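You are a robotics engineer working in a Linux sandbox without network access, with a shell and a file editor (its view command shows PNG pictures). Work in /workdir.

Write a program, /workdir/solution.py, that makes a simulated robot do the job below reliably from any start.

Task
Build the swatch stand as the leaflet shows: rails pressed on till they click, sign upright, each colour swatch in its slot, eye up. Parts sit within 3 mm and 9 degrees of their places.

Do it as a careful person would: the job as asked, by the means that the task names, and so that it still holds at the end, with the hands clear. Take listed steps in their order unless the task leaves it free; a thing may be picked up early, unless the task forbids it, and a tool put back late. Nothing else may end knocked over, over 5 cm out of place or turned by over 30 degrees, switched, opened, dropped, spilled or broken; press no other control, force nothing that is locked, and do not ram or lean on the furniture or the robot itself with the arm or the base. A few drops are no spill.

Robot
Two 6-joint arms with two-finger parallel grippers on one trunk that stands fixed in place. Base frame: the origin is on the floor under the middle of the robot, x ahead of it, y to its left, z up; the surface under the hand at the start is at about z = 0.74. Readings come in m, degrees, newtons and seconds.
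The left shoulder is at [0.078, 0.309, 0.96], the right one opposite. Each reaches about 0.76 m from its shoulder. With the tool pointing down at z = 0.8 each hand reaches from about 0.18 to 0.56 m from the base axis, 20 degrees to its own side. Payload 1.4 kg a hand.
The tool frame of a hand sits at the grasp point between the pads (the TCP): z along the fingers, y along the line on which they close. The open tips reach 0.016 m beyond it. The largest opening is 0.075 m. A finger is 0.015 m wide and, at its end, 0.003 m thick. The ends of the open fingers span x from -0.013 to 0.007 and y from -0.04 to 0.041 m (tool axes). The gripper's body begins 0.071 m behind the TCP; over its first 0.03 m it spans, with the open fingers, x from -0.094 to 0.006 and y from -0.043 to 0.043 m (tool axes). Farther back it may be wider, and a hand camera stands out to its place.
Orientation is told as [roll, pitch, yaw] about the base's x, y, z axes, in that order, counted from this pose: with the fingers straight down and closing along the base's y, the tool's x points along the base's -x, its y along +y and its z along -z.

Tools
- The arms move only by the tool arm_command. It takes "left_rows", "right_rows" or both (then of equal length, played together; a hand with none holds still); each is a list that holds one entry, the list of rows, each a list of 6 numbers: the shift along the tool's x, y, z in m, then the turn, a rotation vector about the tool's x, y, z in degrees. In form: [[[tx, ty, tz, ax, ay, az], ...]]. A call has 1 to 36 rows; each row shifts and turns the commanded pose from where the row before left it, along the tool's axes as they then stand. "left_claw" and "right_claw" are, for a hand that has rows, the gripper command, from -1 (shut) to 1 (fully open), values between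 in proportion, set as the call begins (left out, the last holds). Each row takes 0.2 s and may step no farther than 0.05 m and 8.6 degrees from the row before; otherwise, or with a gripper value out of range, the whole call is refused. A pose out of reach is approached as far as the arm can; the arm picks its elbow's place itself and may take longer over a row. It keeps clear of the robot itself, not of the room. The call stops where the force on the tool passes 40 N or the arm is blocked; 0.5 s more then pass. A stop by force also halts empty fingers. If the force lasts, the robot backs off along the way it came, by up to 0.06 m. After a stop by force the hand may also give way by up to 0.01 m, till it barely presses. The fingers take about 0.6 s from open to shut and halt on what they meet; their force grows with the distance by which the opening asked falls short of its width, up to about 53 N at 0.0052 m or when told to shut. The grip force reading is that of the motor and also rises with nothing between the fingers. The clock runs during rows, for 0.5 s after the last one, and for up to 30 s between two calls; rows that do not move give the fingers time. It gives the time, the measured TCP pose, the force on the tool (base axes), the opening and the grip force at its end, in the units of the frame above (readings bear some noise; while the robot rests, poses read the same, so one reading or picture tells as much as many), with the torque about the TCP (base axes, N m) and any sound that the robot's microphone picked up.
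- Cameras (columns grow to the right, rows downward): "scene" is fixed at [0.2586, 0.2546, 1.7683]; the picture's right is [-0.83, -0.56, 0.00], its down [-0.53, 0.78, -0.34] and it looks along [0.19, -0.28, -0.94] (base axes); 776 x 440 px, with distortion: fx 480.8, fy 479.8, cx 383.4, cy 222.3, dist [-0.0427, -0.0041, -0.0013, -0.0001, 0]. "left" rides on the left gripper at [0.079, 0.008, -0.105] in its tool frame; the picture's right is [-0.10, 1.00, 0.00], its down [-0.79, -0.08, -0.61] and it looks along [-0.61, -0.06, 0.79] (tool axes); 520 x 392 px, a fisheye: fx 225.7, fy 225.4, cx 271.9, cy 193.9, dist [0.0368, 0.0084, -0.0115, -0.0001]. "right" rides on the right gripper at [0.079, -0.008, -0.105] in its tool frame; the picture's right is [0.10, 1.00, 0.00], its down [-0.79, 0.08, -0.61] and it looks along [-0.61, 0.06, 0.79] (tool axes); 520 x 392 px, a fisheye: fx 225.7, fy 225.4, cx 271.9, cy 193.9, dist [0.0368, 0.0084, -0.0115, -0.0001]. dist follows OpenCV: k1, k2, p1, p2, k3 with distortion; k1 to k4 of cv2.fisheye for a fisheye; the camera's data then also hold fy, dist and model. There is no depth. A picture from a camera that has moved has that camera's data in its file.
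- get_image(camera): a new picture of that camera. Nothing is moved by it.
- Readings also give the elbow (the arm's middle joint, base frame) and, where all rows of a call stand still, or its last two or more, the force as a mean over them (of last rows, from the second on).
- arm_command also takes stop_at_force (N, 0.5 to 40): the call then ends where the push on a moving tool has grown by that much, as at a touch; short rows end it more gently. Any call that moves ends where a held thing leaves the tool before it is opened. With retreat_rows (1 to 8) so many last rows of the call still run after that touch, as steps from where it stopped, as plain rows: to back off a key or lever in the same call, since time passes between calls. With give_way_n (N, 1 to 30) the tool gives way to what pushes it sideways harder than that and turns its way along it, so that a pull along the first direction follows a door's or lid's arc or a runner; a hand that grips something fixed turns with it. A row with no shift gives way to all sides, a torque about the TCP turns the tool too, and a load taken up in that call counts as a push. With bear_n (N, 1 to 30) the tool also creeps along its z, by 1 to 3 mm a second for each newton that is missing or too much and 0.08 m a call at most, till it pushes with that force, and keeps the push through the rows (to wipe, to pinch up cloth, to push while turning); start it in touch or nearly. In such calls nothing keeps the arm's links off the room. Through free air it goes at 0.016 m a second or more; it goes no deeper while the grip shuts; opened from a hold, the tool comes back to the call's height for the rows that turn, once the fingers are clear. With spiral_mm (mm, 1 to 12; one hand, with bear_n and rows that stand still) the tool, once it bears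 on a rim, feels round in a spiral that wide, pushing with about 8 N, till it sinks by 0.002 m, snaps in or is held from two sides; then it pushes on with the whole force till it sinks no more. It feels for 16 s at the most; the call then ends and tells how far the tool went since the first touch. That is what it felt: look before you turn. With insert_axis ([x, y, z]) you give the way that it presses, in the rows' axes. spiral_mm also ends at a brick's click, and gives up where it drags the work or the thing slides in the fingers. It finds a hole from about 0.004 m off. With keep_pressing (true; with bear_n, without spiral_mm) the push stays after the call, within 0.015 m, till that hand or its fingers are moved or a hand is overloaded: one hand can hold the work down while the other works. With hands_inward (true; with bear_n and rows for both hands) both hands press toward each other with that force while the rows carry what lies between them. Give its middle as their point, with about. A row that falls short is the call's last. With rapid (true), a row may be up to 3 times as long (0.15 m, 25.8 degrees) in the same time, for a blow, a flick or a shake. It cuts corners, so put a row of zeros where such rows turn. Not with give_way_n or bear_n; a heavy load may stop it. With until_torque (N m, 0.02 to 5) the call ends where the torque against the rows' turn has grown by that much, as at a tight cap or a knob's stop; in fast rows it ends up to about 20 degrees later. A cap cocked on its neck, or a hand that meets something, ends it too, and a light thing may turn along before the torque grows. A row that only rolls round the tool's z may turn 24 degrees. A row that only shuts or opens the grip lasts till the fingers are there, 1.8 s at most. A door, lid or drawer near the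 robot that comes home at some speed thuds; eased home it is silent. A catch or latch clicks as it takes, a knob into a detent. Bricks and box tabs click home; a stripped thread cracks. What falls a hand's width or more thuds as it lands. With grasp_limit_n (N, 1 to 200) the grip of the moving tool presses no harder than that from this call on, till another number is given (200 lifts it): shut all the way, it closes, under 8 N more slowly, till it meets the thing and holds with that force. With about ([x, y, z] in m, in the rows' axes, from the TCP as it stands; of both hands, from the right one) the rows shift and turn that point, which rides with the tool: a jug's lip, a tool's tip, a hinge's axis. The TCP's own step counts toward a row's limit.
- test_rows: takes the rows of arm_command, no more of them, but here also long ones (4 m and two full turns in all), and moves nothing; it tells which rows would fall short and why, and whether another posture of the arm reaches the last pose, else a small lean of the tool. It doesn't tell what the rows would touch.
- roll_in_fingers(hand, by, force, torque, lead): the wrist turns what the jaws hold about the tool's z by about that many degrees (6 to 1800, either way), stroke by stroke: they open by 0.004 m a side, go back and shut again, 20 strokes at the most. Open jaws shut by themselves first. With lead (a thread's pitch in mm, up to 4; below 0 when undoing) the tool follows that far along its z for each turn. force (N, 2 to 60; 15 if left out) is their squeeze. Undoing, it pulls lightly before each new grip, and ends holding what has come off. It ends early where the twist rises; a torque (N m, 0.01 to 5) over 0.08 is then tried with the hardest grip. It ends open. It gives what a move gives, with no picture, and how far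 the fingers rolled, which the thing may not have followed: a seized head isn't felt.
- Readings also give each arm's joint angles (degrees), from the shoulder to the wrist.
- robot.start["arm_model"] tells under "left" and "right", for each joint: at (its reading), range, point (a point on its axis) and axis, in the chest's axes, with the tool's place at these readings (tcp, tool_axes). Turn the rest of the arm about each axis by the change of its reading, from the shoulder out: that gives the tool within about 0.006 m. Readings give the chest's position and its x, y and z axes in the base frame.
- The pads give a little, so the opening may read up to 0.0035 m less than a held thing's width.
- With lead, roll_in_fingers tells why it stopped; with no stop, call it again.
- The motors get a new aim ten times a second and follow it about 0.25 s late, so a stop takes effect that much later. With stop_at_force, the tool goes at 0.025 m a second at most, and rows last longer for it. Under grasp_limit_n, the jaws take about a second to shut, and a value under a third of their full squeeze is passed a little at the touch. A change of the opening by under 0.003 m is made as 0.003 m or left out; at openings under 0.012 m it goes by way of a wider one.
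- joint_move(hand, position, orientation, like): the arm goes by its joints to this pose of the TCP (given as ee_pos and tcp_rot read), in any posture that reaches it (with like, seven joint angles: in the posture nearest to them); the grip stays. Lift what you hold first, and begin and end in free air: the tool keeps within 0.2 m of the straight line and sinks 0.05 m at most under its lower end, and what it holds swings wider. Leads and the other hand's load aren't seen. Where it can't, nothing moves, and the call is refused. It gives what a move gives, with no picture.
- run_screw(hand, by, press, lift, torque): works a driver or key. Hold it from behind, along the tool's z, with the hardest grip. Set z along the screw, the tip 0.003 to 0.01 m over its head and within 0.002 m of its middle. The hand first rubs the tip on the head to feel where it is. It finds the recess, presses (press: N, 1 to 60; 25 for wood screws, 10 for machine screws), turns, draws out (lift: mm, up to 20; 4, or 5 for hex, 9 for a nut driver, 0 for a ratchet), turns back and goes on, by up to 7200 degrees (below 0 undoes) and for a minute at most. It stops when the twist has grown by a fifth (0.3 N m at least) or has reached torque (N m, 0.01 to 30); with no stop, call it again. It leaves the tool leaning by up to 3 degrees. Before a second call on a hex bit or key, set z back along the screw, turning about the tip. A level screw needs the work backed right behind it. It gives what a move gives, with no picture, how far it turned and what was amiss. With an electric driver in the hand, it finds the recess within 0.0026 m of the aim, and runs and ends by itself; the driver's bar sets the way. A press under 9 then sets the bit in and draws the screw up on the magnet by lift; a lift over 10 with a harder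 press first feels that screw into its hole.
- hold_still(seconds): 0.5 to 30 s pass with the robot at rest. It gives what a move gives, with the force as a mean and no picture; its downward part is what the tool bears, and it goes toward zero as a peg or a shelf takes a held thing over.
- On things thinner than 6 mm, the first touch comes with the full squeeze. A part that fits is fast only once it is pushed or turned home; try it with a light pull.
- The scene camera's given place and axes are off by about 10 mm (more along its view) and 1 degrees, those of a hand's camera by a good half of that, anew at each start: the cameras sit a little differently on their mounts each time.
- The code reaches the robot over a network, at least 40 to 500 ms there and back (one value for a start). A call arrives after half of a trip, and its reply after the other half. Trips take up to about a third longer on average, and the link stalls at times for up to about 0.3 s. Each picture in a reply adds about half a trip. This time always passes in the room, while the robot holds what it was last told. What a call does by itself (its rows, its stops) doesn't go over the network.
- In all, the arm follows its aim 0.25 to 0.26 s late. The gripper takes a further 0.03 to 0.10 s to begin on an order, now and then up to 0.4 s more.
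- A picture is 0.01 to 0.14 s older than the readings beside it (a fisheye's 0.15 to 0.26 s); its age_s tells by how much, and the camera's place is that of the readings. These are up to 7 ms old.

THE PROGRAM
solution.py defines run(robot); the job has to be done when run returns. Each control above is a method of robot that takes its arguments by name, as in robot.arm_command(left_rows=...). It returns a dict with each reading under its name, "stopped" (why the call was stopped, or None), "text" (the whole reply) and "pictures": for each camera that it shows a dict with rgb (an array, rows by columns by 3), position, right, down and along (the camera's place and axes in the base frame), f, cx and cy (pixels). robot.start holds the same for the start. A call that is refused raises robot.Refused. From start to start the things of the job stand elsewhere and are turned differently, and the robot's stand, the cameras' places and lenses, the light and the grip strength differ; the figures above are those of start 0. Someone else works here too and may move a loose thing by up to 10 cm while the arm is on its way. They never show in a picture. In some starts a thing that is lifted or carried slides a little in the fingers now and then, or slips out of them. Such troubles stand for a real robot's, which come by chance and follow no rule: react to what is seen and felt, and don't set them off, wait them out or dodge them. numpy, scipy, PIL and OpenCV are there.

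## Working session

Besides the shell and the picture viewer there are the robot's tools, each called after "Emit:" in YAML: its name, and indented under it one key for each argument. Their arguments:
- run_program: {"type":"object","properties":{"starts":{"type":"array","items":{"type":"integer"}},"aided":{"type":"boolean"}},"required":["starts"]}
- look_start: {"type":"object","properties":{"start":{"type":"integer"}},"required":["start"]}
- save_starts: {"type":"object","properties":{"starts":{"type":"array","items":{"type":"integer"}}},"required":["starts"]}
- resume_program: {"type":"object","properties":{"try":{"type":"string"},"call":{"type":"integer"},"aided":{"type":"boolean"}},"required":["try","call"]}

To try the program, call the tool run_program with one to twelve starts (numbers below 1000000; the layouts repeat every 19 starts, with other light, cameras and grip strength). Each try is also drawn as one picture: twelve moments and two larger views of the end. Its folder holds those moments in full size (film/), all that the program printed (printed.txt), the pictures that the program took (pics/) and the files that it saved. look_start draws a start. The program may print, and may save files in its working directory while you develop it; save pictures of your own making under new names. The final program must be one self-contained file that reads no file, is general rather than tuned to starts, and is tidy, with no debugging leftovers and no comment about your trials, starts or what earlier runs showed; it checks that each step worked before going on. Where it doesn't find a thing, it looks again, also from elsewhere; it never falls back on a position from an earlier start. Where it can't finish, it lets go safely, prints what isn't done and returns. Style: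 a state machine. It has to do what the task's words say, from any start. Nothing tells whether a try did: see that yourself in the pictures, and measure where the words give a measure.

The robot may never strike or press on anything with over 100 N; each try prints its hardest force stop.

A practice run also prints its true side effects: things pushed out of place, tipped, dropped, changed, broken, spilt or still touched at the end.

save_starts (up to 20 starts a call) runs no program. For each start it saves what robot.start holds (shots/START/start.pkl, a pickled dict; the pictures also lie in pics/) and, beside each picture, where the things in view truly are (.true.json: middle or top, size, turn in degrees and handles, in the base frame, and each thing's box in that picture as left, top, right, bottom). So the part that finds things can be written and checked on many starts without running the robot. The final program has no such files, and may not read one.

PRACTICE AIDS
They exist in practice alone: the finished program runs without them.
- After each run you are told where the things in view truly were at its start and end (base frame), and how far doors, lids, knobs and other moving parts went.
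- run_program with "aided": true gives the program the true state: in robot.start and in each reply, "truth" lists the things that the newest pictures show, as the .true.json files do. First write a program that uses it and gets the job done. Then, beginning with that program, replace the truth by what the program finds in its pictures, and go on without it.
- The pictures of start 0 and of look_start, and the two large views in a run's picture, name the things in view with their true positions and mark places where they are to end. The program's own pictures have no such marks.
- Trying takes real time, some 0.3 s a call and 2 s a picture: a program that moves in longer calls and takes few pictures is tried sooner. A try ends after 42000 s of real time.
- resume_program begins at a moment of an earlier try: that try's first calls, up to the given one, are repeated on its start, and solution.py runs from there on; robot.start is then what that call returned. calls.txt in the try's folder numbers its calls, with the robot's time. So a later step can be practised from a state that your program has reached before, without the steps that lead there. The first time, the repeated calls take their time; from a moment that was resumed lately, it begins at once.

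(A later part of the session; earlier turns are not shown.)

```bash
cd /workdir; sed -n 470,920p src/a_base.py
```

```text
# ---------------------------------------------------------------- vision

OPPONENT = np.array([[1 / 3, 1 / 3, 1 / 3], [1.5, -1.5, 0], [0.9, 0.9, -1.8]], np.float32)
EDGE_NOISE = 0.35
ON_LEVEL = spread((5, 5, 0.3), (0.1, 0.1, 3))
FACE_SPOTS = np.array(list(product((-9, -3, 3, 9), (0,), range(5, 46, 5))))
FINGER_OUTER = np.array([[7.2, 2.6, 13.6], [7.15, 5.35, -1], [7.25, 7.64, -14.2], [7.3, 15.9, -34], [7.3, 23.4, -52]])
FINGER_INNER = np.array([[-37.55, 1.58, -24], [-23.5, 0.5, -9], [-12.4, 0.05, 4], [-1.4, 0.17, 15]])
FINGER_TIP = np.array([[7.6, 0.9, 12.2], [7.4, 1.7, 12.85]])
FINGER_ROOT = np.array([[7.3, 27, -60], [7.3, 0, -60], [7.3, 0, 14], [-70, 4, -58]])


def camera_pose(picture):
    U, _, V = np.linalg.svd(np.array([picture["right"], picture["down"], picture["along"]]).T)
    return pose(1000 * np.array(picture["position"]), U @ V)


def sample(image, pixels):
    flat = pixels.reshape(-1, 2).astype(np.float32)
    grid = np.pad(flat, ((0, -len(flat) % 1024), (0, 0))).reshape(-1, 1024, 2)
    values = cv2.remap(image, grid, None, cv2.INTER_LINEAR, borderMode=cv2.BORDER_REPLICATE)
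    return values.reshape(-1, 3)[:len(flat)].reshape(*pixels.shape[:-1], 3)


def cast(bodies, eye, rays, tints=()):
    """Range, colour and outward normal of what unit rays from the eye meet first.
    A body with a tint shows that colour all over, as a top face does."""
    reach = np.where(rays[:, 2] < -1e-3, (TABLE_Z - eye[2]) / np.minimum(rays[:, 2], -1e-3), 9e3)
    colour, facing = np.tile(np.array(COLOURS["table"], float), (len(rays), 1)), np.tile(UP, (len(rays), 1))
    for body in bodies:
        T = body.T
        normals = T[:3, :3] @ body.normals.T
        start, way = (eye - T[:3, 3]) @ normals, rays @ normals
        way[np.abs(way) < 1e-9] = 1e-9
        a, b = (body.low.min(0) - start) / way, (body.high.max(0) - start) / way
        leave = np.maximum(a, b).min(1)
        near = np.nonzero((np.minimum(a, b).max(1) < np.minimum(leave, reach)) & (leave > 0))[0]
        if not len(near):
            continue
        a, b = (body.low - start) / way[near, None], (body.high - start) / way[near, None]
        walls = np.minimum(a, b)
        enter = walls.max(2)
        enter[(enter > np.maximum(a, b).min(2)) | (enter < 0)] = np.inf
        hit = np.nonzero(enter.min(1) < reach[near])[0]
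        piece, near = enter[hit].argmin(1), near[hit]
        face, reach[near] = walls[hit, piece].argmax(1), enter[hit, piece]
        colour[near], facing[near] = body.colour[piece], -np.sign(way[near, face, None]) * normals.T[face]
        if body in tints:
            colour[near], facing[near] = tints[body], UP
        start, way = start[:3], way[:, :3]
        off = (start + way[near] * reach[near, None])[:, None] - body.holes[:, :3]
        ray, hole = np.nonzero((np.abs(off[..., :2]) < body.holes[:, 3:] + CHAMFER).all(2) & (np.abs(off[..., 2]) < 1e-3))
        mouth = near[ray]
        deeper = CHAMFER / np.abs(way[mouth, 2])
        reach[mouth] += deeper
        colour[mouth[(np.abs(off[ray, hole, :2] + way[mouth, :2] * deeper[:, None]) < body.holes[hole, 3:]).all(1)]] *= 0.42
    return reach, colour, facing


def colour_gap(seen, own, limit, light):
    """How unlike its own colour a surface looks, below 1 for what shade or this much light can do."""
    lit = np.minimum([own * SIDE_LIGHT / SIDE_LIGHT[1] * k for k in np.linspace(0.59, max(light, 0.59), 4)], limit)
    seen, lit, own = (np.log(np.add(rgb, 20)) @ OPPONENT.T for rgb in (seen, lit, own))
    return np.linalg.norm((seen - lit) / (0.75, 0.25, 0.3) / (1, *[1 + 1.5 * np.hypot(*own[1:])] * 2), axis=-1).min()


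def octant(facing):
    return np.round(np.arctan2(facing[..., 1], facing[..., 0]) / (np.pi / 4)).astype(int) % 8


def shaded(colour, facing, side_light):
    return colour * (1 + (side_light - 1) * np.minimum(1 - facing[:, 2:], 1.2))


class View:
    """A picture from a hand's fisheye camera, in brightness and two colour differences."""

    def __init__(self, arm, picture, scene):
        self.arm, self.camera = arm, arm.camera
        self.rgb = picture["rgb"].astype(np.float32)
        self.focal = np.array([picture["f"], picture["fy"]])
        self.centre = np.array([picture["cx"], picture["cy"]])
        self.lens = np.r_[picture["dist"][3::-1], 1]
        self.clear = self.clear_of_gripper()
        self.gain, self.sides = self.measure_light(scene)
        self.levels = {0: self.rgb * self.gain @ OPPONENT.T}
        self.tints = {}

    def measure_light(self, scene):
        """The gain for each colour channel that makes top faces as bright as the models,
        and how much light falls on the side faces of each octant."""
        arm, pixels = self.arm, np.mgrid[50:480:6, 20:240:6].reshape(2, -1).T
        reach, colour, facing = cast(scene, self.camera.T[:3, 3], self.rays(pixels))
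        actual = sample(self.rgb, pixels) + 1
        usable = self.sees(pixels) & (reach < 450) & (colour.min(1) > 110)
        top = usable & (facing[:, 2] > 0.9) & (actual.min(1) > 60)
        if top.sum() > 60:
            arm.gain = np.median((colour / actual)[top], 0).astype(np.float32)
        light, arm.sides = actual * arm.gain / colour, arm.sides.copy()
        side = usable & (np.abs(facing[:, 2]) < 0.3) & (light.min(1) > 0.3) & (np.ptp(np.log(light / SIDE_LIGHT), axis=1) < 0.4)
        for k in range(8):
            some = light[side & (octant(facing) == k)]
            if len(some) > 15:
                arm.sides[k] = np.percentile(some, 60, 0)
        return arm.gain, arm.sides

    def face_colour(self, swatch, scene):
        """The colour of a swatch's face, if enough of it shows."""
        eye, spots = self.camera.T[:3, 3], apply(swatch.T, FACE_SPOTS)
        ranges = np.linalg.norm(spots - eye, axis=1)
        rays, pixels = (spots - eye) / ranges[:, None], self.project(spots)
        slant = np.abs(rays @ swatch.T[:3, 1])
        shows = self.sees(pixels) & (slant > ranges / 600) & (cast(scene, eye, rays)[0] > ranges - 3 / (slant + 1e-6))
        return np.median(sample(self.rgb, pixels[shows]), 0) * self.gain if shows.sum() >= 8 else None

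    def take_tints(self, swatches, scene):
        """Notes how the swatches look in this light, where that suits their own colours."""
        for swatch in swatches:
            colour = self.face_colour(swatch, scene)
            if colour is not None and colour_gap(colour, swatch.colour[0], 255 * self.gain, 1.3 * self.sides.max()) < 1:
                self.tints[swatch] = colour
            else:
                self.tints.pop(swatch, None)

    def blurred(self, sigma):
        if sigma not in self.levels:
            self.levels[sigma] = cv2.GaussianBlur(self.levels[0], (0, 0), sigma)
        return self.levels[sigma]

    def project(self, points, T=None):
        T = self.camera.T if T is None else T
        local = (points - T[:3, 3]) @ T[:3, :3]
        radius = np.hypot(local[..., 0], local[..., 1]) + 1e-9
        angle = np.minimum(np.arctan2(radius, local[..., 2]), 1.5)
        return local[..., :2] * (angle * np.polyval(self.lens, angle ** 2) / radius)[..., None] * self.focal + self.centre

    def rays(self, pixels):
        plane = (pixels - self.centre) / self.focal
        angle = radius = np.linalg.norm(plane, axis=-1) + 1e-12
        for _ in range(4):
            angle = radius / np.polyval(self.lens, angle ** 2)
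        return np.concatenate([plane * (np.sin(angle) / radius)[..., None], np.cos(angle)[..., None]], -1) @ self.camera.T[:3, :3].T

    def finger(self, points, side):
        """Points of a finger, in the tool's axes, at the present opening."""
        return (points + (0, self.arm.opening / 2, 0)) * (1, side, 1)

    def clear_of_gripper(self):
        height, width = self.rgb.shape[:2]
        clear = np.zeros((height, width), np.uint8)
        cv2.circle(clear, (width // 2, height // 2), 245, 1, -1)
        front = self.project(np.array([[8, y, -56] for y in np.linspace(-75, 75, 9)]), self.camera.mean)
        cv2.fillPoly(clear, [np.vstack([front, (front[-1, 0], height), (front[0, 0], height)]).astype(np.int32)], 0)
        for side in (-1, 1):
            for outline in (np.vstack([FINGER_OUTER, FINGER_ROOT[:3]]), np.vstack([FINGER_ROOT[2:0:-1], FINGER_ROOT[3:], FINGER_INNER])):
                outline = np.linspace(outline, np.roll(outline, -1, 0), 5, axis=1).reshape(-1, 3)
                pixels = self.project(self.finger(outline, side), self.camera.mean)
                cv2.fillPoly(clear, [pixels.round().astype(np.int32)], 0)
        return cv2.erode(clear, np.ones((7, 7), np.uint8), borderValue=0).astype(bool)

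    def hide(self, points):
        """Leaves out the part of the picture that something convex covers."""
        hull = cv2.convexHull(self.project(points).round().astype(np.int32))
        cover = cv2.fillConvexPoly(np.zeros(self.clear.shape, np.uint8), hull, 1)
        self.clear &= ~cv2.dilate(cover, np.ones((5, 5), np.uint8)).astype(bool)

    def sees(self, pixels):
        at = np.clip(pixels + 0.5, 0, np.array(self.clear.shape[::-1]) - 1).astype(int)
        return self.clear[at[..., 1], at[..., 0]]


class Marks:
    """Points on visible edges, each with the steps of colour that are expected across it in different light
    and with the axes of its body along which a shift would show there."""

    def __init__(self, view, points, tangents, owners, axes):
        self.view, self.points, self.owners = view, points, owners
        self.pixels = view.project(points)
        run = view.project(points + tangents) - self.pixels
        self.length = np.linalg.norm(run, axis=1) + 1e-9
        self.along = run / self.length[:, None]
        self.across = self.along[:, ::-1] * (1, -1)
        self.crosses = np.abs(tangents @ axes) < 0.5 * np.linalg.norm(tangents, axis=1, keepdims=True)
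        self.step = np.zeros((len(points), 1, 3), np.float32)

    def __len__(self):
        return len(self.points)

    def only(self, which):
        some = copy(self)
        vars(some).update({name: value[which] for name, value in vars(self).items() if name != "view"})
        return some

    @classmethod
    def on_bodies(cls, view, bodies, scene, gap=2.5, lights=OTHER_LIGHTS):
        marks = cls(view, np.vstack([apply(b.T, b.points) for b in bodies]),
                    np.vstack([b.tangents @ b.T[:3, :3].T for b in bodies]),
                    np.concatenate([np.full(len(b.points), k) for k, b in enumerate(bodies)]), bodies[0].T[:3, :3])
        spaced = np.diff(np.floor(np.cumsum(np.minimum(marks.length / gap, 1)) + 1e-6), prepend=-1) > 0
        marks = marks.only(spaced & view.sees(marks.pixels) & (marks.length > 0.25))
        eye = view.camera.T[:3, 3]
        ranges = np.linalg.norm(marks.points - eye, axis=1)
        marks = marks.only(cast(scene, eye, (marks.points - eye) / ranges[:, None])[0] > ranges - 1.2)
        beside = marks.pixels[:, None] + np.array([-1.6, -0.25, 0.25, 1.6])[:, None] * marks.across[:, None]
        reach, colour, facing = cast(scene, eye, view.rays(beside.reshape(-1, 2)), view.tints)
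        lights = [view.sides[octant(facing)], *lights]
        colours = np.stack([shaded(colour, facing, light) for light in lights], 1).reshape(-1, 4, len(lights), 3)
        steps = np.diff(np.minimum(colours, 255 * view.gain) @ OPPONENT.T, axis=1)
        sizes = np.linalg.norm(steps[:, :, 0], axis=2)
        marks.step = steps[:, 1].astype(np.float32)
        outward = np.sign(reach[2::4] - reach[1::4])[:, None]
        for k, body in enumerate(bodies):
            own = marks.owners == k
            if body in view.tints and own.any():
                beyond = sample(view.blurred(1), marks.pixels[own] + 6 * outward[own] * marks.across[own])
                marks.step[own, 1:] = marks.step[own, :1]
                marks.step[own, 0] = outward[own] * (beyond - OPPONENT @ view.tints[body])
        return marks.only((sizes[:, 1] > 14) & (sizes[:, 0] + sizes[:, 2] < 0.45 * sizes[:, 1]))

    @classmethod
    def on_fingers(cls, view):
        points, tangents = [], []
        for side, line in product((-1, 1), (FINGER_OUTER, FINGER_TIP, FINGER_INNER)):
            line = apply(view.arm.T, view.finger(line, side))
            for a, b in zip(line, line[1:]):
                points += [a + (b - a) * t for t in np.linspace(0.1, 0.9, 8)]
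                tangents += [(b - a) * side / 8] * 8
        marks = cls(view, np.array(points), np.array(tangents), np.zeros(len(points), int), np.zeros((3, 3)))
        marks.step[:] = OPPONENT @ np.subtract(COLOURS["table"], COLOURS["finger"])
        return marks

    def match(self, change):
        """Part of a colour change that lies along each mark's step, and how well it fits (0 to 1)."""
        sizes = np.linalg.norm(self.step, axis=2, keepdims=True) + 1e-6
        along = np.max([np.einsum("...c,...c->...", change, way) for way in (self.step / np.maximum(sizes, 14)).swapaxes(0, 1)], 0)
        strength = np.clip(along / (0.3 * sizes[:, 0, 0] + 8), -0.3, 1)
        return along, strength * along ** 2 / (np.einsum("...c,...c->...", change, change) + 1e-3)

    def agreement(self, pixels, blur=0):
        image, reach = self.view.blurred(blur), self.across * (1 + 0.8 * blur)
        return self.match(sample(image, pixels + reach) - sample(image, pixels - reach))[1]

    def scores(self, pixels, blur=0):
        """The mean agreement of the marks that show a shift along x, y and z, and that of all."""
        agreement = self.agreement(pixels, blur)
        mean = agreement.sum(-1, keepdims=True) / (len(self) + 3)
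        return np.concatenate([(agreement @ self.crosses + 4 * mean) / (self.crosses.sum(0) + 4) + 0.05, mean], -1)

    def score(self):
        return self.scores(self.pixels).min() if len(self) else 0.0

    def find(self, pixels, radius):
        """Offset across each mark to the best edge within the radius, and that edge's quality."""
        offsets = np.arange(-radius - 1.5, radius + 1.51, 0.5)
        line = pixels + offsets[:, None, None] * self.across
        profile = sum(sample(self.view.levels[0], line + t * self.along) for t in (-1, 0, 1)) / 3
        strength, quality = self.match(profile[4:] - profile[:-4])
        peak = (strength[1:-1] >= strength[:-2]) & (strength[1:-1] > strength[2:])
        rank = np.maximum(quality[1:-1], 0) * peak * np.exp(-0.5 * (offsets[3:-3, None] / radius) ** 2)
        best, each = rank.argmax(0) + 1, np.arange(len(self))
        before, at, after = (strength[best + k, each] for k in (-1, 0, 1))
        fine = np.clip(0.25 * (before - after) / np.minimum(before - 2 * at + after, -1e-6), -0.5, 0.5)
        return offsets[2:-2][best] + fine, quality[best, each] * (rank.max(0) > 0)

    def link(self, twists):
        """Notes how each mark moves, in space and in the picture, with m twists of its owner relative to the camera."""
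        rate = np.stack([self.view.project(self.points + 0.01 * e) - self.pixels for e in np.eye(3)], -1) / 0.01
        twists = twists[self.owners]
        self.motion = twists[:, :3] + np.cross(twists[:, 3:], self.points[:, :, None], axis=1)
        self.slope = np.einsum("nc,ncd,ndm->nm", self.across, rate, self.motion)

    def moved(self, steps):
        return self.view.project(self.points + np.tensordot(steps, self.motion, (-1, -1)))

    def information(self, weight):
        """What the marks tell, in units of the prior; their errors are taken to average out only in part."""
        weight = weight * min(1, 25 / (weight.sum() + 1e-9)) / EDGE_NOISE ** 2
        return self.slope.T @ (self.slope * weight[:, None]) + np.eye(self.slope.shape[1]), weight

    def solve(self, step, spent, radii):
        """Robust least squares for a step in units of the prior, of which some is spent already."""
        for radius in radii:
            offset, quality = self.find(self.moved(step), radius)
            wanted, noise = self.slope @ step + offset, max(radius / 4, EDGE_NOISE)
            for scale in (2 * noise, noise, noise):
                information, weight = self.information(quality / (1 + ((wanted - self.slope @ step) / scale) ** 2))
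                step = np.linalg.solve(information, self.slope.T @ (weight * wanted) - spent)
        return step, information


def fit(view, frames, make_marks, need, close=False):
    """Updates the belief from the edges of some frames in a view, without a search if they are known
    to be close. Returns the agreement (0 to 1); below the needed one nothing is changed."""
    belief = view.camera.belief
    saved = belief.save()
    G = np.vstack([frame.twists() - view.camera.twists() for frame in frames])
    variance, axes = np.linalg.eigh(G @ belief.cov @ G.T)
    used = variance > 1e-10
    basis = belief.cov @ G.T @ axes[:, used] / np.sqrt(variance[used])
    twists = (G @ basis).reshape(len(frames), 6, -1)
    spent = np.zeros(used.sum())
    for radii in ((6, 4, 3, 2), (3, 2, 1.5), (1.5, 1.5))[2 * close:]:
        marks = make_marks()
        if len(marks) < 8:
            belief.restore(saved)
            return 0.0
        marks.link(twists)
        step = np.zeros(len(spent)) if close or spent.any() else search(marks, radii)
        step, information = marks.solve(step, spent, radii[-3:])
        belief.shift(basis @ step)
        spent = spent + step
    score = make_marks().score()
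    if score < need:
        belief.restore(saved)
    else:
        belief.cov -= basis @ (np.eye(len(spent)) - np.linalg.inv(information)) @ basis.T
    return score


def search(marks, radii):
    """The best starting step among random draws: first from the prior, then along the edges that fit."""
    random = np.random.default_rng(0)
    some = marks.only(np.argsort(random.random(len(marks)) * (marks.crosses @ marks.crosses.sum(0).clip(1) ** -1.0 + 1e-9) ** -0.7)[:200])
    best = none = np.zeros(marks.slope.shape[1])
    weight = np.zeros(len(marks))
    for tries in (8, 4):
        root = np.linalg.cholesky(np.linalg.inv(marks.information(weight)[0]))
        blur = np.sqrt(2 * np.mean(np.sum((some.slope @ root) ** 2, 1)))
        if blur < 1.2:
            break
        draws = best + np.vstack([none, 1.3 * random.normal(size=(int(min(300 * tries, 60 * blur ** 2)), len(none))) @ root.T])
        scores = some.agreement(some.moved(draws), 2).mean(1)
        steps = [best] + [some.solve(draws[k], none, radii)[0] for k in np.argsort(-scores)[:tries]]
        best = max(steps, key=lambda step: marks.scores(marks.moved(step)).mean() - 0.002 * step @ step)
        scores = marks.scores(marks.moved(best))[:3]
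        if scores.min() > 0.55:
            break
        weight = 1.0 * ~marks.crosses[:, scores.argmin()]
    return best


def family(holder, scene):
    """A body and everything that sits in it."""
    return [holder] + [part for body in scene if body.parent is holder for part in family(body, scene)]


def no_bonus(view, T, shifts):
    return 0.0


def scan(view, bodies, poses, shifts, blur, bonus=no_bonus):
    """Tries the first body, with what sits in it, at each pose with each shift. Returns placings, best first."""
    tried, body = [], bodies[0]
    before, body.parent = (body.parent, body.mean), None
    for body.mean in poses:
        marks = Marks.on_bodies(view, bodies, bodies, gap=5, lights=())
        if len(marks) < 8:
            continue
        marks = marks.only(np.unique(np.linspace(0, len(marks) - 1, 70).astype(int)))
        pixels = view.project(marks.points + shifts[:, None])
        seen = view.sees(pixels)
        scores = 2 * (marks.agreement(pixels, blur) * seen).sum(1) / (seen.sum(1) + len(marks)) + bonus(view, body.T, shifts)
        tried += [(scores[k], shifted(body.T, shifts[k])) for k in np.argsort(-scores)[:12]]
    body.parent, body.mean = before
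    return [T for _, T in sorted(tried, key=lambda item: -item[0])[:150]]


def distinct(poses, count):
    kept = []
    for T in poses:
        if len(kept) < count and not any(np.all(np.less(distance(T, other), (8, 6))) for other in kept):
            kept.append(T)
    return kept


def choose(views, body, scene, guesses, sigma, need, bonus=no_bonus):
    """Fits a body to the views from each guess and leaves it at the best result. Returns its score, or 0."""
    belief, bodies, scene = body.belief, family(body, scene), list(dict.fromkeys(scene + [body]))
    start, best, result = belief.save(), need, None
    for T in distinct(guesses, len(guesses)):
        body.put(None, T, sigma)
        for view in views:
            fit(view, bodies, lambda: Marks.on_bodies(view, bodies, scene), 0.1)
        marks = [Marks.on_bodies(view, bodies, scene) for view in views]
        score = sum(each.score() * len(each) for each in marks) / (sum(map(len, marks)) + 10)
        score += np.sum(bonus(views[0], body.T, np.zeros((1, 3))))
        if score > best:
            best, result = score, belief.save()
        belief.restore(start)
    if not result:
        return 0.0
    belief.restore((start[0], result[1]))
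    body.put(None, body.T, sigma * (6, 6, 1, 1, 1, 3))
    for view in views:
        fit(view, bodies, lambda: Marks.on_bodies(view, bodies, scene), 0.1, close=True)
    return best


def hunt(views, body, scene, poses, shifts, need, blur=2, tries=8, bonus=no_bonus):
    """Searches views for a body that rests on something level."""
    guesses = [T for view in views for T in distinct(scan(view, family(body, scene), poses, shifts, blur, bonus), tries)]
    return choose(views, body, scene, guesses, ON_LEVEL, need, bonus)


def apart_from(bodies, part):
    """A bonus that rules out placings at which a part would lie inside other bodies."""
    def bonus(view, T, shifts):
        core = apply(T, np.linspace(-0.8, 0.8, 5)[:, None] * (part.high[0, 0], 0, 0) + (0, 0, part.height / 2))
        inside = [(body.outside((core + shifts[:, None]).reshape(-1, 3)) < part.width / 4).all(2) for body in bodies if body is not part]
        return -1.0 * np.hstack(inside).reshape(len(shifts), -1).any(1)
    return bonus


def swatch_contrast(view, T, shifts):
    """How far the places for swatches in a tray stand out from the gaps beside them (0 to 0.5)."""
    spots = apply(T, [[(x, y + side, 36) for side in (0, -33, 33)] for x, y in TRAY_PLACES])
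    colours = sample(view.blurred(2), view.project(spots + shifts[:, None, None]))
    contrast = np.linalg.norm(colours[:, :, 1:] - colours[:, :, :1], axis=3).min(2)
    return 0.5 * np.minimum(contrast / 70, 1).mean(1)


def swatch_colour(views, swatch):
    """The colour of a swatch in a tray: the hue of its face, as bright as its top edge is beside the strip's top."""
    def colour(view, spots):
        pixels = view.project(apply(swatch.T, list(spots)))
        return np.median(sample(view.rgb, pixels), 0) * view.gain + 1, view.sees(pixels).mean()

    face, ratios = colour(views[0], product(range(-9, 10, 3), (0,), range(26, 45, 3)))[0], []
    for view in views:
        top, shows = colour(view, product(range(-6, 7, 2), (0,), (swatch.height,)))
        strip = colour(view, product((-31, -26, -21, 21, 26, 31), (-3, 0, 3), (STRIP_TOP - TRAY_FLOOR,)))[0]
        ratios += [top.mean() / strip.mean()] * (1 + 4 * int(shows > 0.5))
    return face / face.mean() * np.median(ratios) * np.mean(COLOURS["tray"] * SIDE_LIGHT)


def name_colours(colours, names):
    """Gives each measured colour a different one of the names."""
    def features(rgb):
        return np.log(np.asarray(rgb, float) + 15) @ OPPONENT.T
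    lit = [COLOURS[name] * SIDE_LIGHT for name in names]
    cost = np.linalg.norm(features(colours)[:, None] - features(lit), axis=2)
    return [names[k] for k in linear_sum_assignment(cost ** 2)[1]]


def grid(half_x, half_y, step_x, step_y, rotation=np.eye(3)):
    xs, ys = (step * np.arange(-(half // step), half // step + 1) for half, step in ((half_x, step_x), (half_y, step_y)))
    return np.array([(x, y, 0) for x in xs for y in ys]) @ rotation.T
```

```bash
cd /workdir; cat src/b_rig.py
```

```text
from a_base import *

# ---------------------------------------------------------------- moving and looking

TIPS = np.array([3.0, 0.0, 14.0])
STILL = [0.0] * 6
DRAG = 0.15
EASE = np.array([1, 1, 1, 1])
PUSHED = spread((1.5, 1.5, 0), (0, 0, 0.6))


class Trouble(Exception):
    """A step did not come out as it should; a thing may be lost and have to be found anew."""

    def __init__(self, message, lost=None):
        super().__init__(message)
        self.lost = lost


def between(A, B, step, turn):
    """Poses on the straight way from A to B, the last one being B."""
    shift, angle = distance(A, B)
    count = int(max(1, np.ceil(shift / step), np.ceil(angle / turn)))
    return [nudged(A, difference(A, B) * k / count) for k in range(1, count + 1)]


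def eased(poses):
    """The same way in steps that grow at its start and shrink at its end, so that the soft joints do not swing."""
    last = len(poses) - 1
    shares = np.cumsum(np.convolve(np.ones(last), EASE / EASE.sum()))
    steps = np.minimum(shares.astype(int), last - 1)
    return poses[:1] + [nudged(poses[k], difference(poses[k], poses[k + 1]) * (share - k)) for k, share in zip(steps, shares)]


def row_between(A, B):
    step = inv(A) @ B
    return [*map(float, step[:3, 3] / 1000), *map(float, Rotation.from_matrix(step[:3, :3]).as_rotvec(degrees=True))]


def tips_at(position, yaw=0, lean=0, tilt=0):
    """The tool pose that puts the middle of the fingertips at a place."""
    return tool_pose(position, yaw, lean, tilt) @ pose(-TIPS)


def looking_at(target, yaw, lean=25, reach=200):
    """The tool pose whose camera sees a place well clear of the fingers."""
    return tool_pose(target, yaw, lean) @ pose((0.31 * reach - 79, 0, 105 - 0.95 * reach))


def watching(target, side):
    """The tool pose whose camera sees a place from one side, out of the other hand's way."""
    return tool_pose(target + (-80, 205 * side, 85), -25 * side, 25) @ pose((-79, 0, 105))


@cache
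def gripper_points(opening):
    """Points on the fingers, the gripper's body and its camera, in the tool's axes."""
    points = []
    for z in np.r_[15, 12:-61:-4]:
        rear, front = np.interp(-z, (-15, 24, 60), (-1.5, -38, -72)), np.interp(-z, (-15, -12), (3, 7.4))
        thick = np.interp(-z, (-15, 14, 52, 60), (2.5, 7.6, 23.4, 26))
        points += [(x, side * (opening / 2 + y), z) for x in np.linspace(rear, front, int((front - rear) / 4) + 2)
                   for y in (0, thick) for side in (-1, 1)]
    points += product(np.linspace(-94, 7, 9), np.linspace(-45, 45, 9), (-66,))
    points += product(np.linspace(55, 100, 4), (-25, 0, 25), (-85,))
    return np.array(points)


def clearance(points, bodies):
    """Least distance from the points to the table and to the boxes of the bodies (below 0: inside)."""
    least = points[:, 2].min() - TABLE_Z
    for body in bodies:
        local = apply(inv(body.T), points)
        near = (np.maximum(body.low.min(0)[:3] - local, local - body.high.max(0)[:3]) < 25).all(1)
        if near.any():
            out = body.outside(points[near])
            least = min(least, (np.linalg.norm(np.maximum(out, 0), axis=2) + np.minimum(out.max(2), 0)).min())
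    return least


class Rig:
    """The robot's two arms and cameras, and the things that have been found so far."""

    def __init__(self, robot):
        self.robot, self.belief, self.scene, self.unseen = robot, Belief(), [], []
        self.arms = [Arm(name, self.belief, robot.start) for name in ("left", "right")]
        self.ground = Frame(self.belief)
        self.reply, self.clicks = robot.start, 0

    def note(self, *words):
        pass

    def other(self, arm):
        return self.arms[1 - self.arms.index(arm)]

    def play(self, arm, commands, opening=None, rest=3, **options):
        """Runs an arm through commanded poses. Returns whether it got to the last one."""
        if opening is not None:
            options[arm.name + "_claw"] = float(np.clip(opening / 37.5 - 1, -1, 1))
        poses = [arm.command]
        for T in commands:
            poses += between(poses[-1], T, 48, 8.4)
        poses += [poses[-1]] * rest
        for first in range(0, len(poses) - 1, 36):
            some = poses[first:first + 37]
            rows = [STILL if A is B else row_between(A, B) for A, B in zip(some, some[1:])]
            self.reply = self.robot.arm_command(**{arm.name + "_rows": [rows]}, **options)
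            arrived = self.take_reply(arm, some)
            if not arrived:
                break
        if arm.held and opening is None and arm.opening < arm.grip_width / 2:
            part, arm.held = arm.held, None
            part.put(None, part.T, np.zeros(6))
            raise Trouble(f"the {part.name} slipped out of the fingers", part)
        return arrived

    def take_reply(self, arm, poses):
        """Notes the readings, any click, and the pose that the arm is now commanded to."""
        for each in self.arms:
            each.read(self.reply)
        self.clicks += bool(re.search("heard:.*(snap|click)", self.reply["text"]))
        short = re.search(r"out of reach.*?row (\d+).*?short by ([\d.]+) m and ([\d.]+)", self.reply["text"])
        if self.reply["stopped"]:
            arm.command, arm.heading = arm.reading, np.zeros(6)
        elif short:
            A, B = poses[int(short[1]) - 1], poses[int(short[1])]
            shift, angle = distance(A, B)
            missing = (1000 * float(short[2]) + 5 * float(short[3])) / (shift + 5 * angle + 1e-6)
            arm.command = nudged(A, difference(A, B) * max(0, 1 - missing))
        else:
            arm.command = poses[-1]
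        return not (self.reply["stopped"] or short)

    def move(self, arm, *targets, pace=30, free=True, load=0, **options):
        """Takes the true tool through the targets on straight lines, leading each joint by its friction.
        With a load (N), the held part bears down and is dragged along."""
        poses, commands, start = [arm.T], [], arm.joints
        for T in targets:
            poses += between(poses[-1], T, pace, pace / 5)
        poses, joints = eased(poses), start
        for before, T in zip(poses, poses[1:]):
            goal = arm.aim(T)
            arm.heading = np.where(np.abs(goal - joints) > 0.04, np.sign(goal - joints), arm.heading)
            lead = arm.heading * (arm.friction + BACKLASH) + arm.slack
            if load:
                lead += arm.wind_up(load * (DRAG * unit((T - before)[:3, 3] + 1e-9) - UP), arm.held.T[:3, 3])
            commands.append(arm.commanded(goal + lead))
            start, joints = joints, goal
        arrived = self.play(arm, commands, **options)
        if arrived and free and not load:
            arm.learn_lag(arm.joints - start)
        return arrived

    def push(self, arm, forces):
        """Presses the fingertips straight down with each force (N) in turn."""
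        commands = [arm.commanded(arm.joints + arm.wind_up(-force * UP, apply(arm.T, TIPS))) for force in forces]
        self.play(arm, [shifted(T, (max(0, 2 - frame_room(T)), 0, 0)) for T in commands])
        arm.heading = np.zeros(6)

    def outline(self, arm, opening):
        """Points on a gripper and on what it holds, in the tool's axes."""
        load = [apply(arm.held.mean, arm.held.points[::6])] if arm.held else []
        return np.vstack([gripper_points(round(opening)), *load])

    def obstacles(self, arm):
        return [body for body in self.scene + self.unseen if body is not arm.held]

    def travel(self, arm, goal, opening=None):
        """Goes to a pose by the joints, as far over and in front of the things on the table as needed."""
        points, things, plans = self.outline(arm, max(opening or 0, arm.opening)), self.obstacles(arm), []
        start = arm.T
        enough = min(20, *(clearance(apply(T, points), things) - 2 for T in (start, goal)))
        for rise, back in sorted(product((0, 30, 60, 100), (0, 50, 100, 160)), key=sum):
            top = max(start[2, 3], goal[2, 3]) + rise
            stops = [shifted(T, (-np.clip(T[0, 3] - 380, 0, back), 0, top - T[2, 3])) for T in (start, goal)] if rise + back else []
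            if any(arm.room(T) < 1 for T in stops):
                continue
            joints = [arm.inverse(T)[0] for T in (start, *stops, goal)]
            way = [arm.chain(q)[0] for a, b in zip(joints, joints[1:])
                   for q in np.linspace(a, b, int(np.abs(b - a).max() / 4) + 2)[1:]][:-1] + [goal]
            plans.append((min(min(clearance(apply(T, points), things), 20 + frame_room(T)) for T in way), way))
            if plans[-1][0] >= enough:
                break
        if not self.move(arm, *max(plans, key=lambda plan: plan[0])[1], pace=45, opening=opening):
            raise Trouble("the arm was stopped on its way")

    def within_reach(self, arm, T):
        """The pose, drawn back toward the shoulder as far as the arm's reach asks."""
        for _ in range(40):
            if arm.inverse(T)[1] >= 2 and arm.inverse(arm.chain(arm.aim(T))[0])[1] >= 2:
                break
            T = shifted(T, 4 * unit((arm.base - T[:3, 3]) * (1, 1, 0)))
        return T

    def settle(self, arm, T, within=1.0, tries=3):
        """Repeats a move until the readings are at its goal."""
        for _ in range(tries):
            shift, angle = distance(arm.T, T)
            if shift < within and angle < within / 2:
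                return
            self.move(arm, T)

    def grip(self, arm, opening, **options):
        self.play(arm, [], opening, rest=1, **options)

    def look(self, arm):
        """A picture taken once the arm has come to rest."""
        for _ in range(3):
            picture = self.robot.get_image(camera=arm.name)["pictures"][arm.name]
            if distance(camera_pose(picture), arm.reading @ arm.mount)[0] < 2.5:
                break
            self.play(arm, [])
        view, other = View(arm, picture, self.scene), self.other(arm)
        if np.linalg.norm((other.T - arm.T)[:3, 3]) < 300:
            points = gripper_points(round(other.opening))
            _, y, z = points.T
            for piece in (z < -55, (z > -61) & (y <= 0), (z > -61) & (y >= 0)):
                view.hide(apply(other.T, points[piece]))
        view.take_tints([body for body in self.scene if body.kind == "swatch"], self.scene)
        return view

    def see(self, view, *bodies, need=0.4):
        """Fits bodies to a view. Returns the agreement, or 0 if it is less than needed."""
        score = fit(view, bodies, lambda: Marks.on_bodies(view, bodies, self.scene), need)
        return score * (score >= need)

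    def follow(self, view, bodies, sigmas, pivot=None):
        """Like see, but while the fit is poor allows for ever wider motions of the first body."""
        start, before, best, result = self.belief.save(), bodies[0].mean, 0.0, None
        for sigma in sigmas:
            bodies[0].loosen(sigma, pivot)
            score = self.see(view, *bodies)
            shift, angle = distance(before, bodies[0].mean)
            if score > max(best + 0.06, 0.35 + (shift + angle) / 80):
                best, result = score, self.belief.save()
            self.belief.restore(start)
            if best > 0.72:
                break
        self.belief.restore(result or start)
        return best

    def turn_over(self, view, part, margin):
        """Fits a part to a view as it is and turned over about its middle, which leaves its outline much the same.
        Keeps the way that explains more edges, and returns whether that is the turned one."""
        start, results, middle = self.belief.save(), [], part.height / 2 * UP
        for turn, doubt in ((np.eye(3), 0), (rx(180), margin)):
            part.mean = part.mean @ pose(middle, turn) @ pose(-middle)
            part.loosen(spread(1, 1))
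            if self.see(view, part, need=0.5):
                marks = Marks.on_bodies(view, [part], self.scene)
                results.append((np.sum(marks.agreement(marks.pixels) - 0.3) - doubt, bool(doubt), self.belief.save()))
            self.belief.restore(start)
        self.note("turn", [r[:2] for r in results])
        _, turned, result = max(results, key=lambda result: result[0], default=(0, False, start))
        self.belief.restore(result)
        return turned

    def keep_track(self, view, bodies):
        """Fits something that stands free, with what sits in it, to a view. Raises Trouble if it stands elsewhere."""
        body, start = bodies[0], self.belief.save()
        before, score = body.T, self.follow(view, bodies, [0 * PUSHED, PUSHED])
        if score < 0.62:
            result = self.belief.save()
            self.belief.restore(start)
            poses = [pose(before[:3, 3], rz(turn) @ before[:3, :3]) for turn in range(-24, 25, 4)]
            if not hunt([view], body, self.scene, poses, grid(110, 110, 5, 5), max(score + 0.1, 0.55)):
                self.belief.restore(result)
                if not score:
                    raise Trouble(f"the {body.name} is not where it was", body)
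            elif np.any(np.greater(distance(before, body.T), (15, 6))):
                raise Trouble(f"the {body.name} has moved")
```

```bash
cd /workdir; sed -n 1,380p src/c_job.py
```

```text
from b_rig import *

# ---------------------------------------------------------------- the job

LEAN = 20
WORK_PLACE, WORK_YAW = np.array([345, -5, TABLE_Z]), 180
FALLEN = spread((5, 5, 5), (4, 3, 3))
IN_SLOT = spread((0.5, 0.3, 0.2), (2.5, 0.5, 1))
IN_TRAY = IN_SLOT[[1, 0, 2, 4, 3, 5]]
IN_JAWS = spread((1.0, 0.15, 1.0), (0.5, 1.0, 0.5))
SLID = spread((0.5, 0.05, 0.5), (0.1, 0.5, 0.1))
CLICKED = spread(0.3, (0.5, 0.1, 0.1))
LET_GO = spread((0.6, 0.4, 3), (3, 1, 1))
HAND_OVER_X, HAND_OVER_Z = 420, 900
FEELING_SPOTS = ((0, 0), (0, 2), (0, -2), (2.5, -1), (2.5, 1.5), (-2.5, 1), (-2.5, -1.5), (0, -4), (0, 4))
COLOUR_NAMES = [name for row in ROWS.values() for name in row]
PATIENCE = 8


def resting_poses(rail, centre, yaws):
    """A rail standing and lying on either side, for each yaw."""
    rests = [np.eye(4)] + [pose((0, side * rail.height / 2, 11), rx(90 * side)) for side in (-1, 1)]
    return [[pose(centre, rz(yaw)) @ rest for yaw in yaws] for rest in rests]


def standing(part):
    return part.T[2, 2] > 0.7


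def rest_frame(part, up=UP):
    """A frame (in the part's axes) under the middle of the face that is down, and the part's width and height there."""
    size, local = (part.high[0] - part.low[0])[:3], up @ part.T[:3, :3]
    k = np.argmax(np.abs(local) * (part.kind == "swatch", 1, 1))
    z = np.sign(local[k]) * np.eye(3)[k]
    x = np.eye(3)[2 if part.kind == "swatch" and k < 2 else 0]
    y = np.cross(z, x)
    return pose(part.height / 2 * UP - size[k] / 2 * z, np.array([x, y, z]).T), size @ np.abs(y), size[k]


def side_room(points, bodies):
    """Least level distance from the points to anything that rises above them."""
    least = 25.0
    for body in bodies:
        out = body.outside(points)
        gaps = np.linalg.norm(np.maximum(out[..., :2], 0), axis=2) + np.minimum(out[..., :2].max(2), 0)
        least = min(least, np.where(out[..., 2] < 0, gaps, least).min())
    return least


class Grasp:
    """A tool pose T in a part's axes, with the way back from it and the width that the jaws will meet."""

    def __init__(self, arm, part, T, back, width, poor):
        self.arm, self.part, self.T, self.back, self.width, self.poor = arm, part, T, back, width, poor
        self.opening = self.cost = None

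    def before(self, step):
        return self.part.T @ shifted(self.T, self.back * step)


class Job(Rig):
    """The state machine: each state is a method that returns the next one, or raises Trouble."""

    def __init__(self, robot):
        super().__init__(robot)
        self.plinth, self.sign = make_plinth(self.belief), make_sign(self.belief)
        self.trays = {arm: make_tray(self.belief) for arm in self.arms}
        self.rails = {name: make_rail(self.belief, name) for name in ("low", "middle", "high")}
        self.swatches = [make_swatch(self.belief) for _ in COLOUR_NAMES]
        self.views, self.todo, self.done, self.lost = {}, [], [], []
        self.arm, self.troubles, self.slides, self.placing, self.homes = None, 0, 0, False, {}

    # ------------------------------------------------------------ finding things

    def park(self, arm):
        place = tool_pose((330, 340 * arm.side, 930 + 60 * (arm.held is self.sign)), 0, 10)
        if distance(arm.T, place)[0] > 25:
            self.travel(arm, place)

    def middle(self):
        return np.mean([tray.T[1, 3] for tray in self.trays.values()])

    def calibrate(self):
        """Finds how each camera sits on its hand from pictures of the fingers."""
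        for arm in self.arms:
            self.move(arm, tool_pose((310, 330 * arm.side, 900), 0, 0), opening=75)
            for opening in (75, 30):
                self.grip(arm, opening)
                view = self.look(arm)
                fit(view, [arm], lambda: Marks.on_fingers(view), 0.4)
        return self.find_trays

    def find_trays(self):
        for arm, tray in self.trays.items():
            if tray not in self.scene:
                self.find_tray(arm, tray)
        leaflet = make_leaflet(self.belief)
        leaflet.mean = pose(np.mean([tray.T[:3, 3] for tray in self.trays.values()], 0))
        self.unseen.append(leaflet)
        return self.find_parts

    def find_tray(self, arm, tray):
        """Finds a tray and the colours of its swatches, and keeps three pictures of it."""
        for x, y, yaw in ((430, 300, 0), (400, 240, 15), (400, 370, -15), (470, 300, 0)):
            self.move(arm, tool_pose((x, y * arm.side, 970), yaw * arm.side, 15), opening=75)
            view = self.look(arm)
            poses = [pose((545, 305 * arm.side, TABLE_Z), rz(turn)) for turn in range(-15, 16, 3)]
            if hunt([view], tray, [], poses, grid(140, 180, 5, 5), 0.85, bonus=swatch_contrast):
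                break
        else:
            raise Trouble(f"the {arm.name} tray is not to be seen")
        swatches = [swatch for swatch in self.swatches if not swatch.parent][:len(TRAY_PLACES)]
        for swatch, place in zip(swatches, TRAY_PLACES):
            swatch.put(tray, pose((*place, TRAY_FLOOR), rz(-90)), IN_TRAY)
        self.scene += [tray, *swatches]
        self.views[tray] = [view]
        self.name_swatches()
        self.see(view, tray, *swatches)
        view.camera = Pin(tray, view.camera.T)
        for side in (1, -1):
            self.move(arm, self.within_reach(arm, tool_pose(apply(tray.T, (-45, 10 * side, 150)), 70 * side, 10)))
            view = self.look(arm)
            if self.see(view, tray, *swatches):
                view.camera = Pin(tray, view.camera.T)
                self.views[tray].append(view)
        self.name_swatches()
        self.move(arm, tool_pose((330, 340 * arm.side, 930), 0, 10))

    def name_swatches(self):
        found = [swatch for swatch in self.swatches if swatch.parent]
        colours = [swatch_colour(self.views[swatch.parent], swatch) for swatch in found]
        for swatch, name in zip(found, name_colours(colours, COLOUR_NAMES)):
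            swatch.name, swatch.colour[:] = name + " swatch", COLOURS[name]
        self.note([s.name[:5] for s in found], np.array(colours[-6:]).round().tolist())

    def find_parts(self):
        """Finds the sign and the rails in the pictures of the trays."""
        def stand_sign(tray):
            self.sign.put(tray, pose((SIGN_STRIP_X, 0, TRAY_FLOOR), rz(-90)), IN_TRAY)
            return sum(Marks.on_bodies(view, [self.sign], self.scene + [self.sign]).score() for view in self.views[tray])

        self.note("sign", [stand_sign(t) for t in self.trays.values()])
        tray = max(self.trays.values(), key=stand_sign)
        stand_sign(tray)
        tray.box((SIGN_STRIP_X - 7, -95, TRAY_FLOOR), (SIGN_STRIP_X + 7, 95, STRIP_TOP), "tray")
        self.scene.append(self.sign)
        for rail in self.rails.values():
            rail.mean = pose((500, self.middle(), TABLE_Z))
            start, results = self.belief.save(), []
            for tray, views in self.views.items():
                for poses in resting_poses(rail, apply(tray.T, (55, 0, TRAY_FLOOR)), yaw_of(tray.T) + np.arange(-114, -65, 6)):
                    score = hunt(views, rail, self.scene, poses, grid(65, 36, 4, 6, tray.T[:3, :3]), 0.5,
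                                 tries=3, bonus=apart_from(self.scene, rail))
                    results.append((score, views, self.belief.save()))
                    self.belief.restore(start)
            score, views, found = max(results, key=lambda result: result[0])
            self.belief.restore(found)
            (self.scene if score else self.lost).append(rail)
            for view in views * bool(score):
                view.hide(apply(rail.T, rail.points))
        self.views = {}
        return self.read_leaflet

    def read_leaflet(self):
        """Gives each part its seat and puts the parts in the leaflet's order."""
        for row, rail in self.rails.items():
            rail.holder, rail.seat = self.plinth, pose((0, RAIL_Y[row], RAIL_Z))
        named = {swatch.name: swatch for swatch in self.swatches}
        self.todo = list(self.rails.values())
        for row, names in ROWS.items():
            for name, x in zip(names, SLOT_X):
                swatch = named[name + " swatch"]
                swatch.holder, swatch.seat = self.rails[row], pose((x, 0, RAIL_HEIGHT[row] - SLOT_DEPTH))
                self.todo.append(swatch)
        self.sign.holder, self.sign.seat = self.plinth, pose((0, RIDGE_Y, RIDGE_TOP - RIDGE_DEPTH))
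        self.todo.append(self.sign)
        return self.find_plinth

    def find_plinth(self):
        self.plinth.mean = pose((470, self.middle(), TABLE_Z))
        for arm in self.arms:
            self.move(arm, tool_pose((460, self.middle() + 70 * arm.side, 950), -25 * arm.side, 25))
            view = self.look(arm)
            self.see(view, *family(self.trays[arm], self.scene))
            poses = [self.plinth.T @ pose(rotation=rz(yaw)) for yaw in range(0, 360, 6)]
            if self.plinth in self.scene:
                self.keep_track(view, [self.plinth])
            elif hunt([view], self.plinth, self.scene, poses, grid(170, 130, 8, 8), 0.55, blur=3):
                self.scene.append(self.plinth)
            self.park(arm)
        if self.plinth not in self.scene:
            self.lost.insert(0, self.plinth)
        return self.search

    def look_around(self, place, thing):
        """Pictures of a place from up to three sides, each tied to the things that are known there."""
        views, known = [], [body for body in self.scene if body not in family(thing, self.scene)]
        for arm in sorted((arm for arm in self.arms if not arm.held), key=lambda arm: np.linalg.norm(arm.base - place)):
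            bearing = np.degrees(np.arctan2(*(place - arm.base)[1::-1])) + 7 * self.troubles - 15
            for turn in (0, 60, -60):
                T = self.within_reach(arm, looking_at(place, bearing + turn, 20, 290))
                if len(views) < 3 and arm.room(T) > 0 and clearance(apply(T, gripper_points(75)), self.obstacles(arm)) > 12:
                    self.park(self.other(arm))
                    self.travel(arm, T, 75)
                    views.append(self.look(arm))
                    for holder in (body for body in (*self.trays.values(), self.plinth) if body in known):
                        self.see(views[-1], *family(holder, known))
                    views[-1].camera = Pin(self.ground, views[-1].camera.T)
        return views

    def search(self):
        """Finds whatever is lost: first around where it was, then all over the table."""
        while self.lost:
            thing = self.lost[0]
            last = np.r_[thing.T[:2, 3], TABLE_Z]
            others = [np.array([x, self.middle() + y, TABLE_Z]) for x in (330, 540) for y in (-300, 0, 300)]
            for place in [last] + sorted(others, key=lambda place: np.linalg.norm(place - last)):
                if self.locate(thing, place, self.look_around(place, thing)):
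                    break
            else:
                raise Trouble(f"the {thing.name} is not to be seen")
            self.scene += [thing] * (thing not in self.scene)
            self.lost.remove(thing)
        return self.draw_plinth

    def locate(self, thing, place, views):
        """Looks for a thing in pictures of a place. Returns whether it was found."""
        guesses, sigma, need = [thing.T], FALLEN, 0.5
        if thing.kind == "rail":
            poses = sum(resting_poses(thing, place + 4 * UP, range(0, 180, 6)), [])
        elif thing.kind in ("plinth", "tray"):
            turns = range(0, 360, 6) if thing is self.plinth else range(-24, 25, 4)
            poses, sigma = [pose(place, rz(yaw_of(thing.T) + turn)) for turn in turns], ON_LEVEL
        else:
            poses = []
        if thing.holder:
            guesses.append(thing.holder.T @ thing.seat)
        for view in views:
            guesses += distinct(scan(view, family(thing, self.scene), poses, grid(140, 140, 7, 7), 3), 8)
        score = choose(views, thing, self.scene, guesses, sigma, need) if views else 0
        self.note("located", thing.name, score, thing.T[:3, 3], yaw_of(thing.T), thing.T[:3, 2])
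        return score > 0

    def observe(self, arm, part):
        """Takes a picture, fits the things near the hand and then the part. Returns how well that fits."""
        view = self.look(arm)
        needed = self.plinth if part.parent in self.arms and part is self.arm.held and self.placing else part.parent
        for holder in (*self.trays.values(), self.plinth):
            bodies = [body for body in family(holder, self.scene) if body is not part]
            if needed in bodies:
                self.keep_track(view, bodies)
            elif holder is not part and np.linalg.norm((holder.T - arm.T)[:2, 3]) < 200:
                self.see(view, *bodies, need=0.55)
        if part.parent in self.arms:
            edge_on = part.parent is arm and part.kind != "rail"
            return self.follow(view, [part], [k * SLID for k in ((0,) if edge_on else (1, 5, 14))], TIPS)
        if part.parent:
            return self.see(view, *family(part, self.scene))
        self.keep_track(view, family(part, self.scene))

    # ------------------------------------------------------------ setting the plinth

    def work_room(self, T):
        """The least margin with which both hands reach the seats of a plinth that stands at T."""
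        places = [(x, RAIL_Y[row], RAIL_Z + RAIL_HEIGHT[row] + 90) for row in ("low", "high") for x in SLOT_X[::3]]
        places += [(8, RAIL_Y[row], RAIL_Z + 4) for row in self.rails if self.rails[row] in self.todo]
        return min(arm.room(T @ tips_at(place, 180, LEAN)) for place in places for arm in self.arms)

    def work_pose(self):
        """Where the plinth is best worked on: between the trays, its front to the left."""
        rim = np.array([(x, y, 6) for x in np.linspace(-210, 105, 22) for y in np.linspace(-92, 92, 13)])
        things = [body for body in self.scene if not body.parent and body is not self.plinth]
        poses = [pose(WORK_PLACE + step, rz(WORK_YAW)) for step in sorted(grid(20, 100, 10, 10), key=np.linalg.norm)]
        return max(poses, key=lambda T: min(self.work_room(T), 20) + 5 * min(side_room(apply(T, rim), things), 10))

    def plinth_way(self, goal):
        start = self.plinth.T
        if abs(wrap(WORK_YAW - yaw_of(start))) < 15 and start[0, 3] < goal[0, 3] + 30:
            return between(start, goal, 10, 3)
        open_place = pose((WORK_PLACE[0] + 20, self.middle(), TABLE_Z), start[:3, :3])
        turned = pose(open_place[:3, 3], goal[:3, :3])
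        return between(start, open_place, 10, 5) + between(open_place, turned, 10, 5) + between(turned, goal, 10, 5)

    def plan_slide(self, body, way):
        """A hold on one of its bars that takes a body far along its way, and how far."""
        plans, free = [], [arm for arm in self.arms if not arm.held]
        for arm, (bar, width), x, yaw, lean, tilt in product(free, body.bars, (0, -35, 35, -70, 70, -88, 88), (0, 180), (LEAN, 5, 35), range(-24, 25, 8)):
            grasp = Grasp(arm, body, bar @ tips_at((x, 0, 0.2 * abs(tilt)), yaw, lean, tilt), UP, width, False)
            room = min(arm.room(grasp.before(0)), arm.room(grasp.before(30)))
            if room > 5:
                steps = next((k for k, T in enumerate(way) if arm.room(T @ grasp.T) < 8 or tilt and T[0, 3] < WORK_PLACE[0] + 90), len(way))
                worth = min(steps, 25) + 0.3 * steps + 5 * (steps == len(way)) - abs(tilt) - abs(x) / 20 - abs(lean - LEAN) / 10 + min(room, 20) / 10
                plans.append((worth, steps, grasp))
        for _, steps, grasp in sorted(plans, key=lambda plan: -plan[0]):
            grasp.opening = grasp.width + 22
            points = gripper_points(grasp.opening)
            if steps and min(clearance(apply(grasp.before(step), points), self.obstacles(grasp.arm)) for step in (0, 25)) > 0:
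                return grasp, steps
        raise Trouble(f"there is no way to slide the {body.name}", body)

    def slide(self, body, way):
        """Slides the plinth or a tray over the table, as far along a way as one hold allows."""
        grasp, steps = self.plan_slide(body, way)
        self.note("plan", body.name, grasp.arm.name, steps, len(way), grasp.T[:3, 3], grasp.T[:3, 2], way[-1][:2, 3])
        arm, across = grasp.arm, unit(grasp.T[:3, 1] * (1, 1, 0))
        self.park(self.other(arm))
        self.close_in(grasp, 85)
        self.shut(grasp)
        held = inv(body.T) @ arm.T
        held = shifted(held, across * (across @ (grasp.T - held)[:3, 3]))
        self.move(arm, *[shifted(T @ held, UP) for T in way[:steps]], pace=15, free=False)
        at = arm.T @ inv(held)
        body.put(None, pose((*at[:2, 3], TABLE_Z), rz(yaw_of(at))), ON_LEVEL)
        self.grip(arm, grasp.opening)
        self.move(arm, self.within_reach(arm, shifted(arm.T, 60 * UP)))
        self.observe(arm, body)

    def draw_plinth(self):
        """Slides and turns the plinth until both hands can work on it."""
        goal, turn = self.work_pose(), abs(wrap(WORK_YAW - yaw_of(self.plinth.T)))
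        self.note("room", self.work_room(goal), self.work_room(self.plinth.T), turn)
        if turn < 8 and self.work_room(self.plinth.T) > min(self.work_room(goal) - 8, 15) - 2 * self.slides:
            return self.next_part
        self.count_slide()
        self.slide(self.plinth, self.plinth_way(goal))
        for arm in self.arms:
            self.park(arm)
        return self.draw_plinth

    def count_slide(self):
        self.slides += 1
        if self.slides > 16:
            raise Trouble("sliding does not bring things within reach")

    def draw_tray(self):
        """Slides a tray nearer, until the next part can be drawn straight up out of its slot."""
        part = self.todo[0]
        tray, start = part.parent, part.parent.mean
        rim = np.array([(x, y, 6) for x in np.linspace(-127, 127, 13) for y in (-135, 135)])
        for length, bearing in product(range(10, 200, 10), (0, -15, 15, -30, 30)):
            step = -rz(bearing)[:, 0]
            tray.mean = shifted(start, length * step)
            if side_room(apply(tray.T, rim), [self.plinth]) > 0 and self.plan_grasp(part, 1.5 + length / 50):
                break
        else:
            tray.mean = start
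            raise Trouble("there is no way to take the " + part.name, part)
        tray.mean = start
        self.homes.setdefault(tray, start)
        self.count_slide()
        self.slide(tray, between(start, shifted(start, (length + 10) * step), 10, 3))
        return self.pick

    def return_trays(self):
        """Slides the trays that were drawn nearer back to where they stood."""
        for tray, home in self.homes.items():
            if distance(tray.T, home)[0] > 20:
                self.count_slide()
                self.slide(tray, between(tray.T, home, 10, 3))
                return self.return_trays
        return self.inspect

    # ------------------------------------------------------------ taking parts

    def next_part(self):
        if not self.todo:
            return self.return_trays
        part, self.placing = self.todo[0], False
        if part.parent not in self.arms:
            if part.kind != "rail" and self.at_seat(part):
                part.put(part.holder, part.seat, LET_GO)
                return self.check
            return self.pick if standing(part) else self.read_part
        self.arm = part.parent
        if part.mean[2, 2] < -0.7:
            return self.carry
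        return self.hand_over if self.rights(self.arm, part, inv(part.mean)) else self.set_down

    def read_part(self):
        """Looks at a part that lies to see which way its slots or its eye point."""
```

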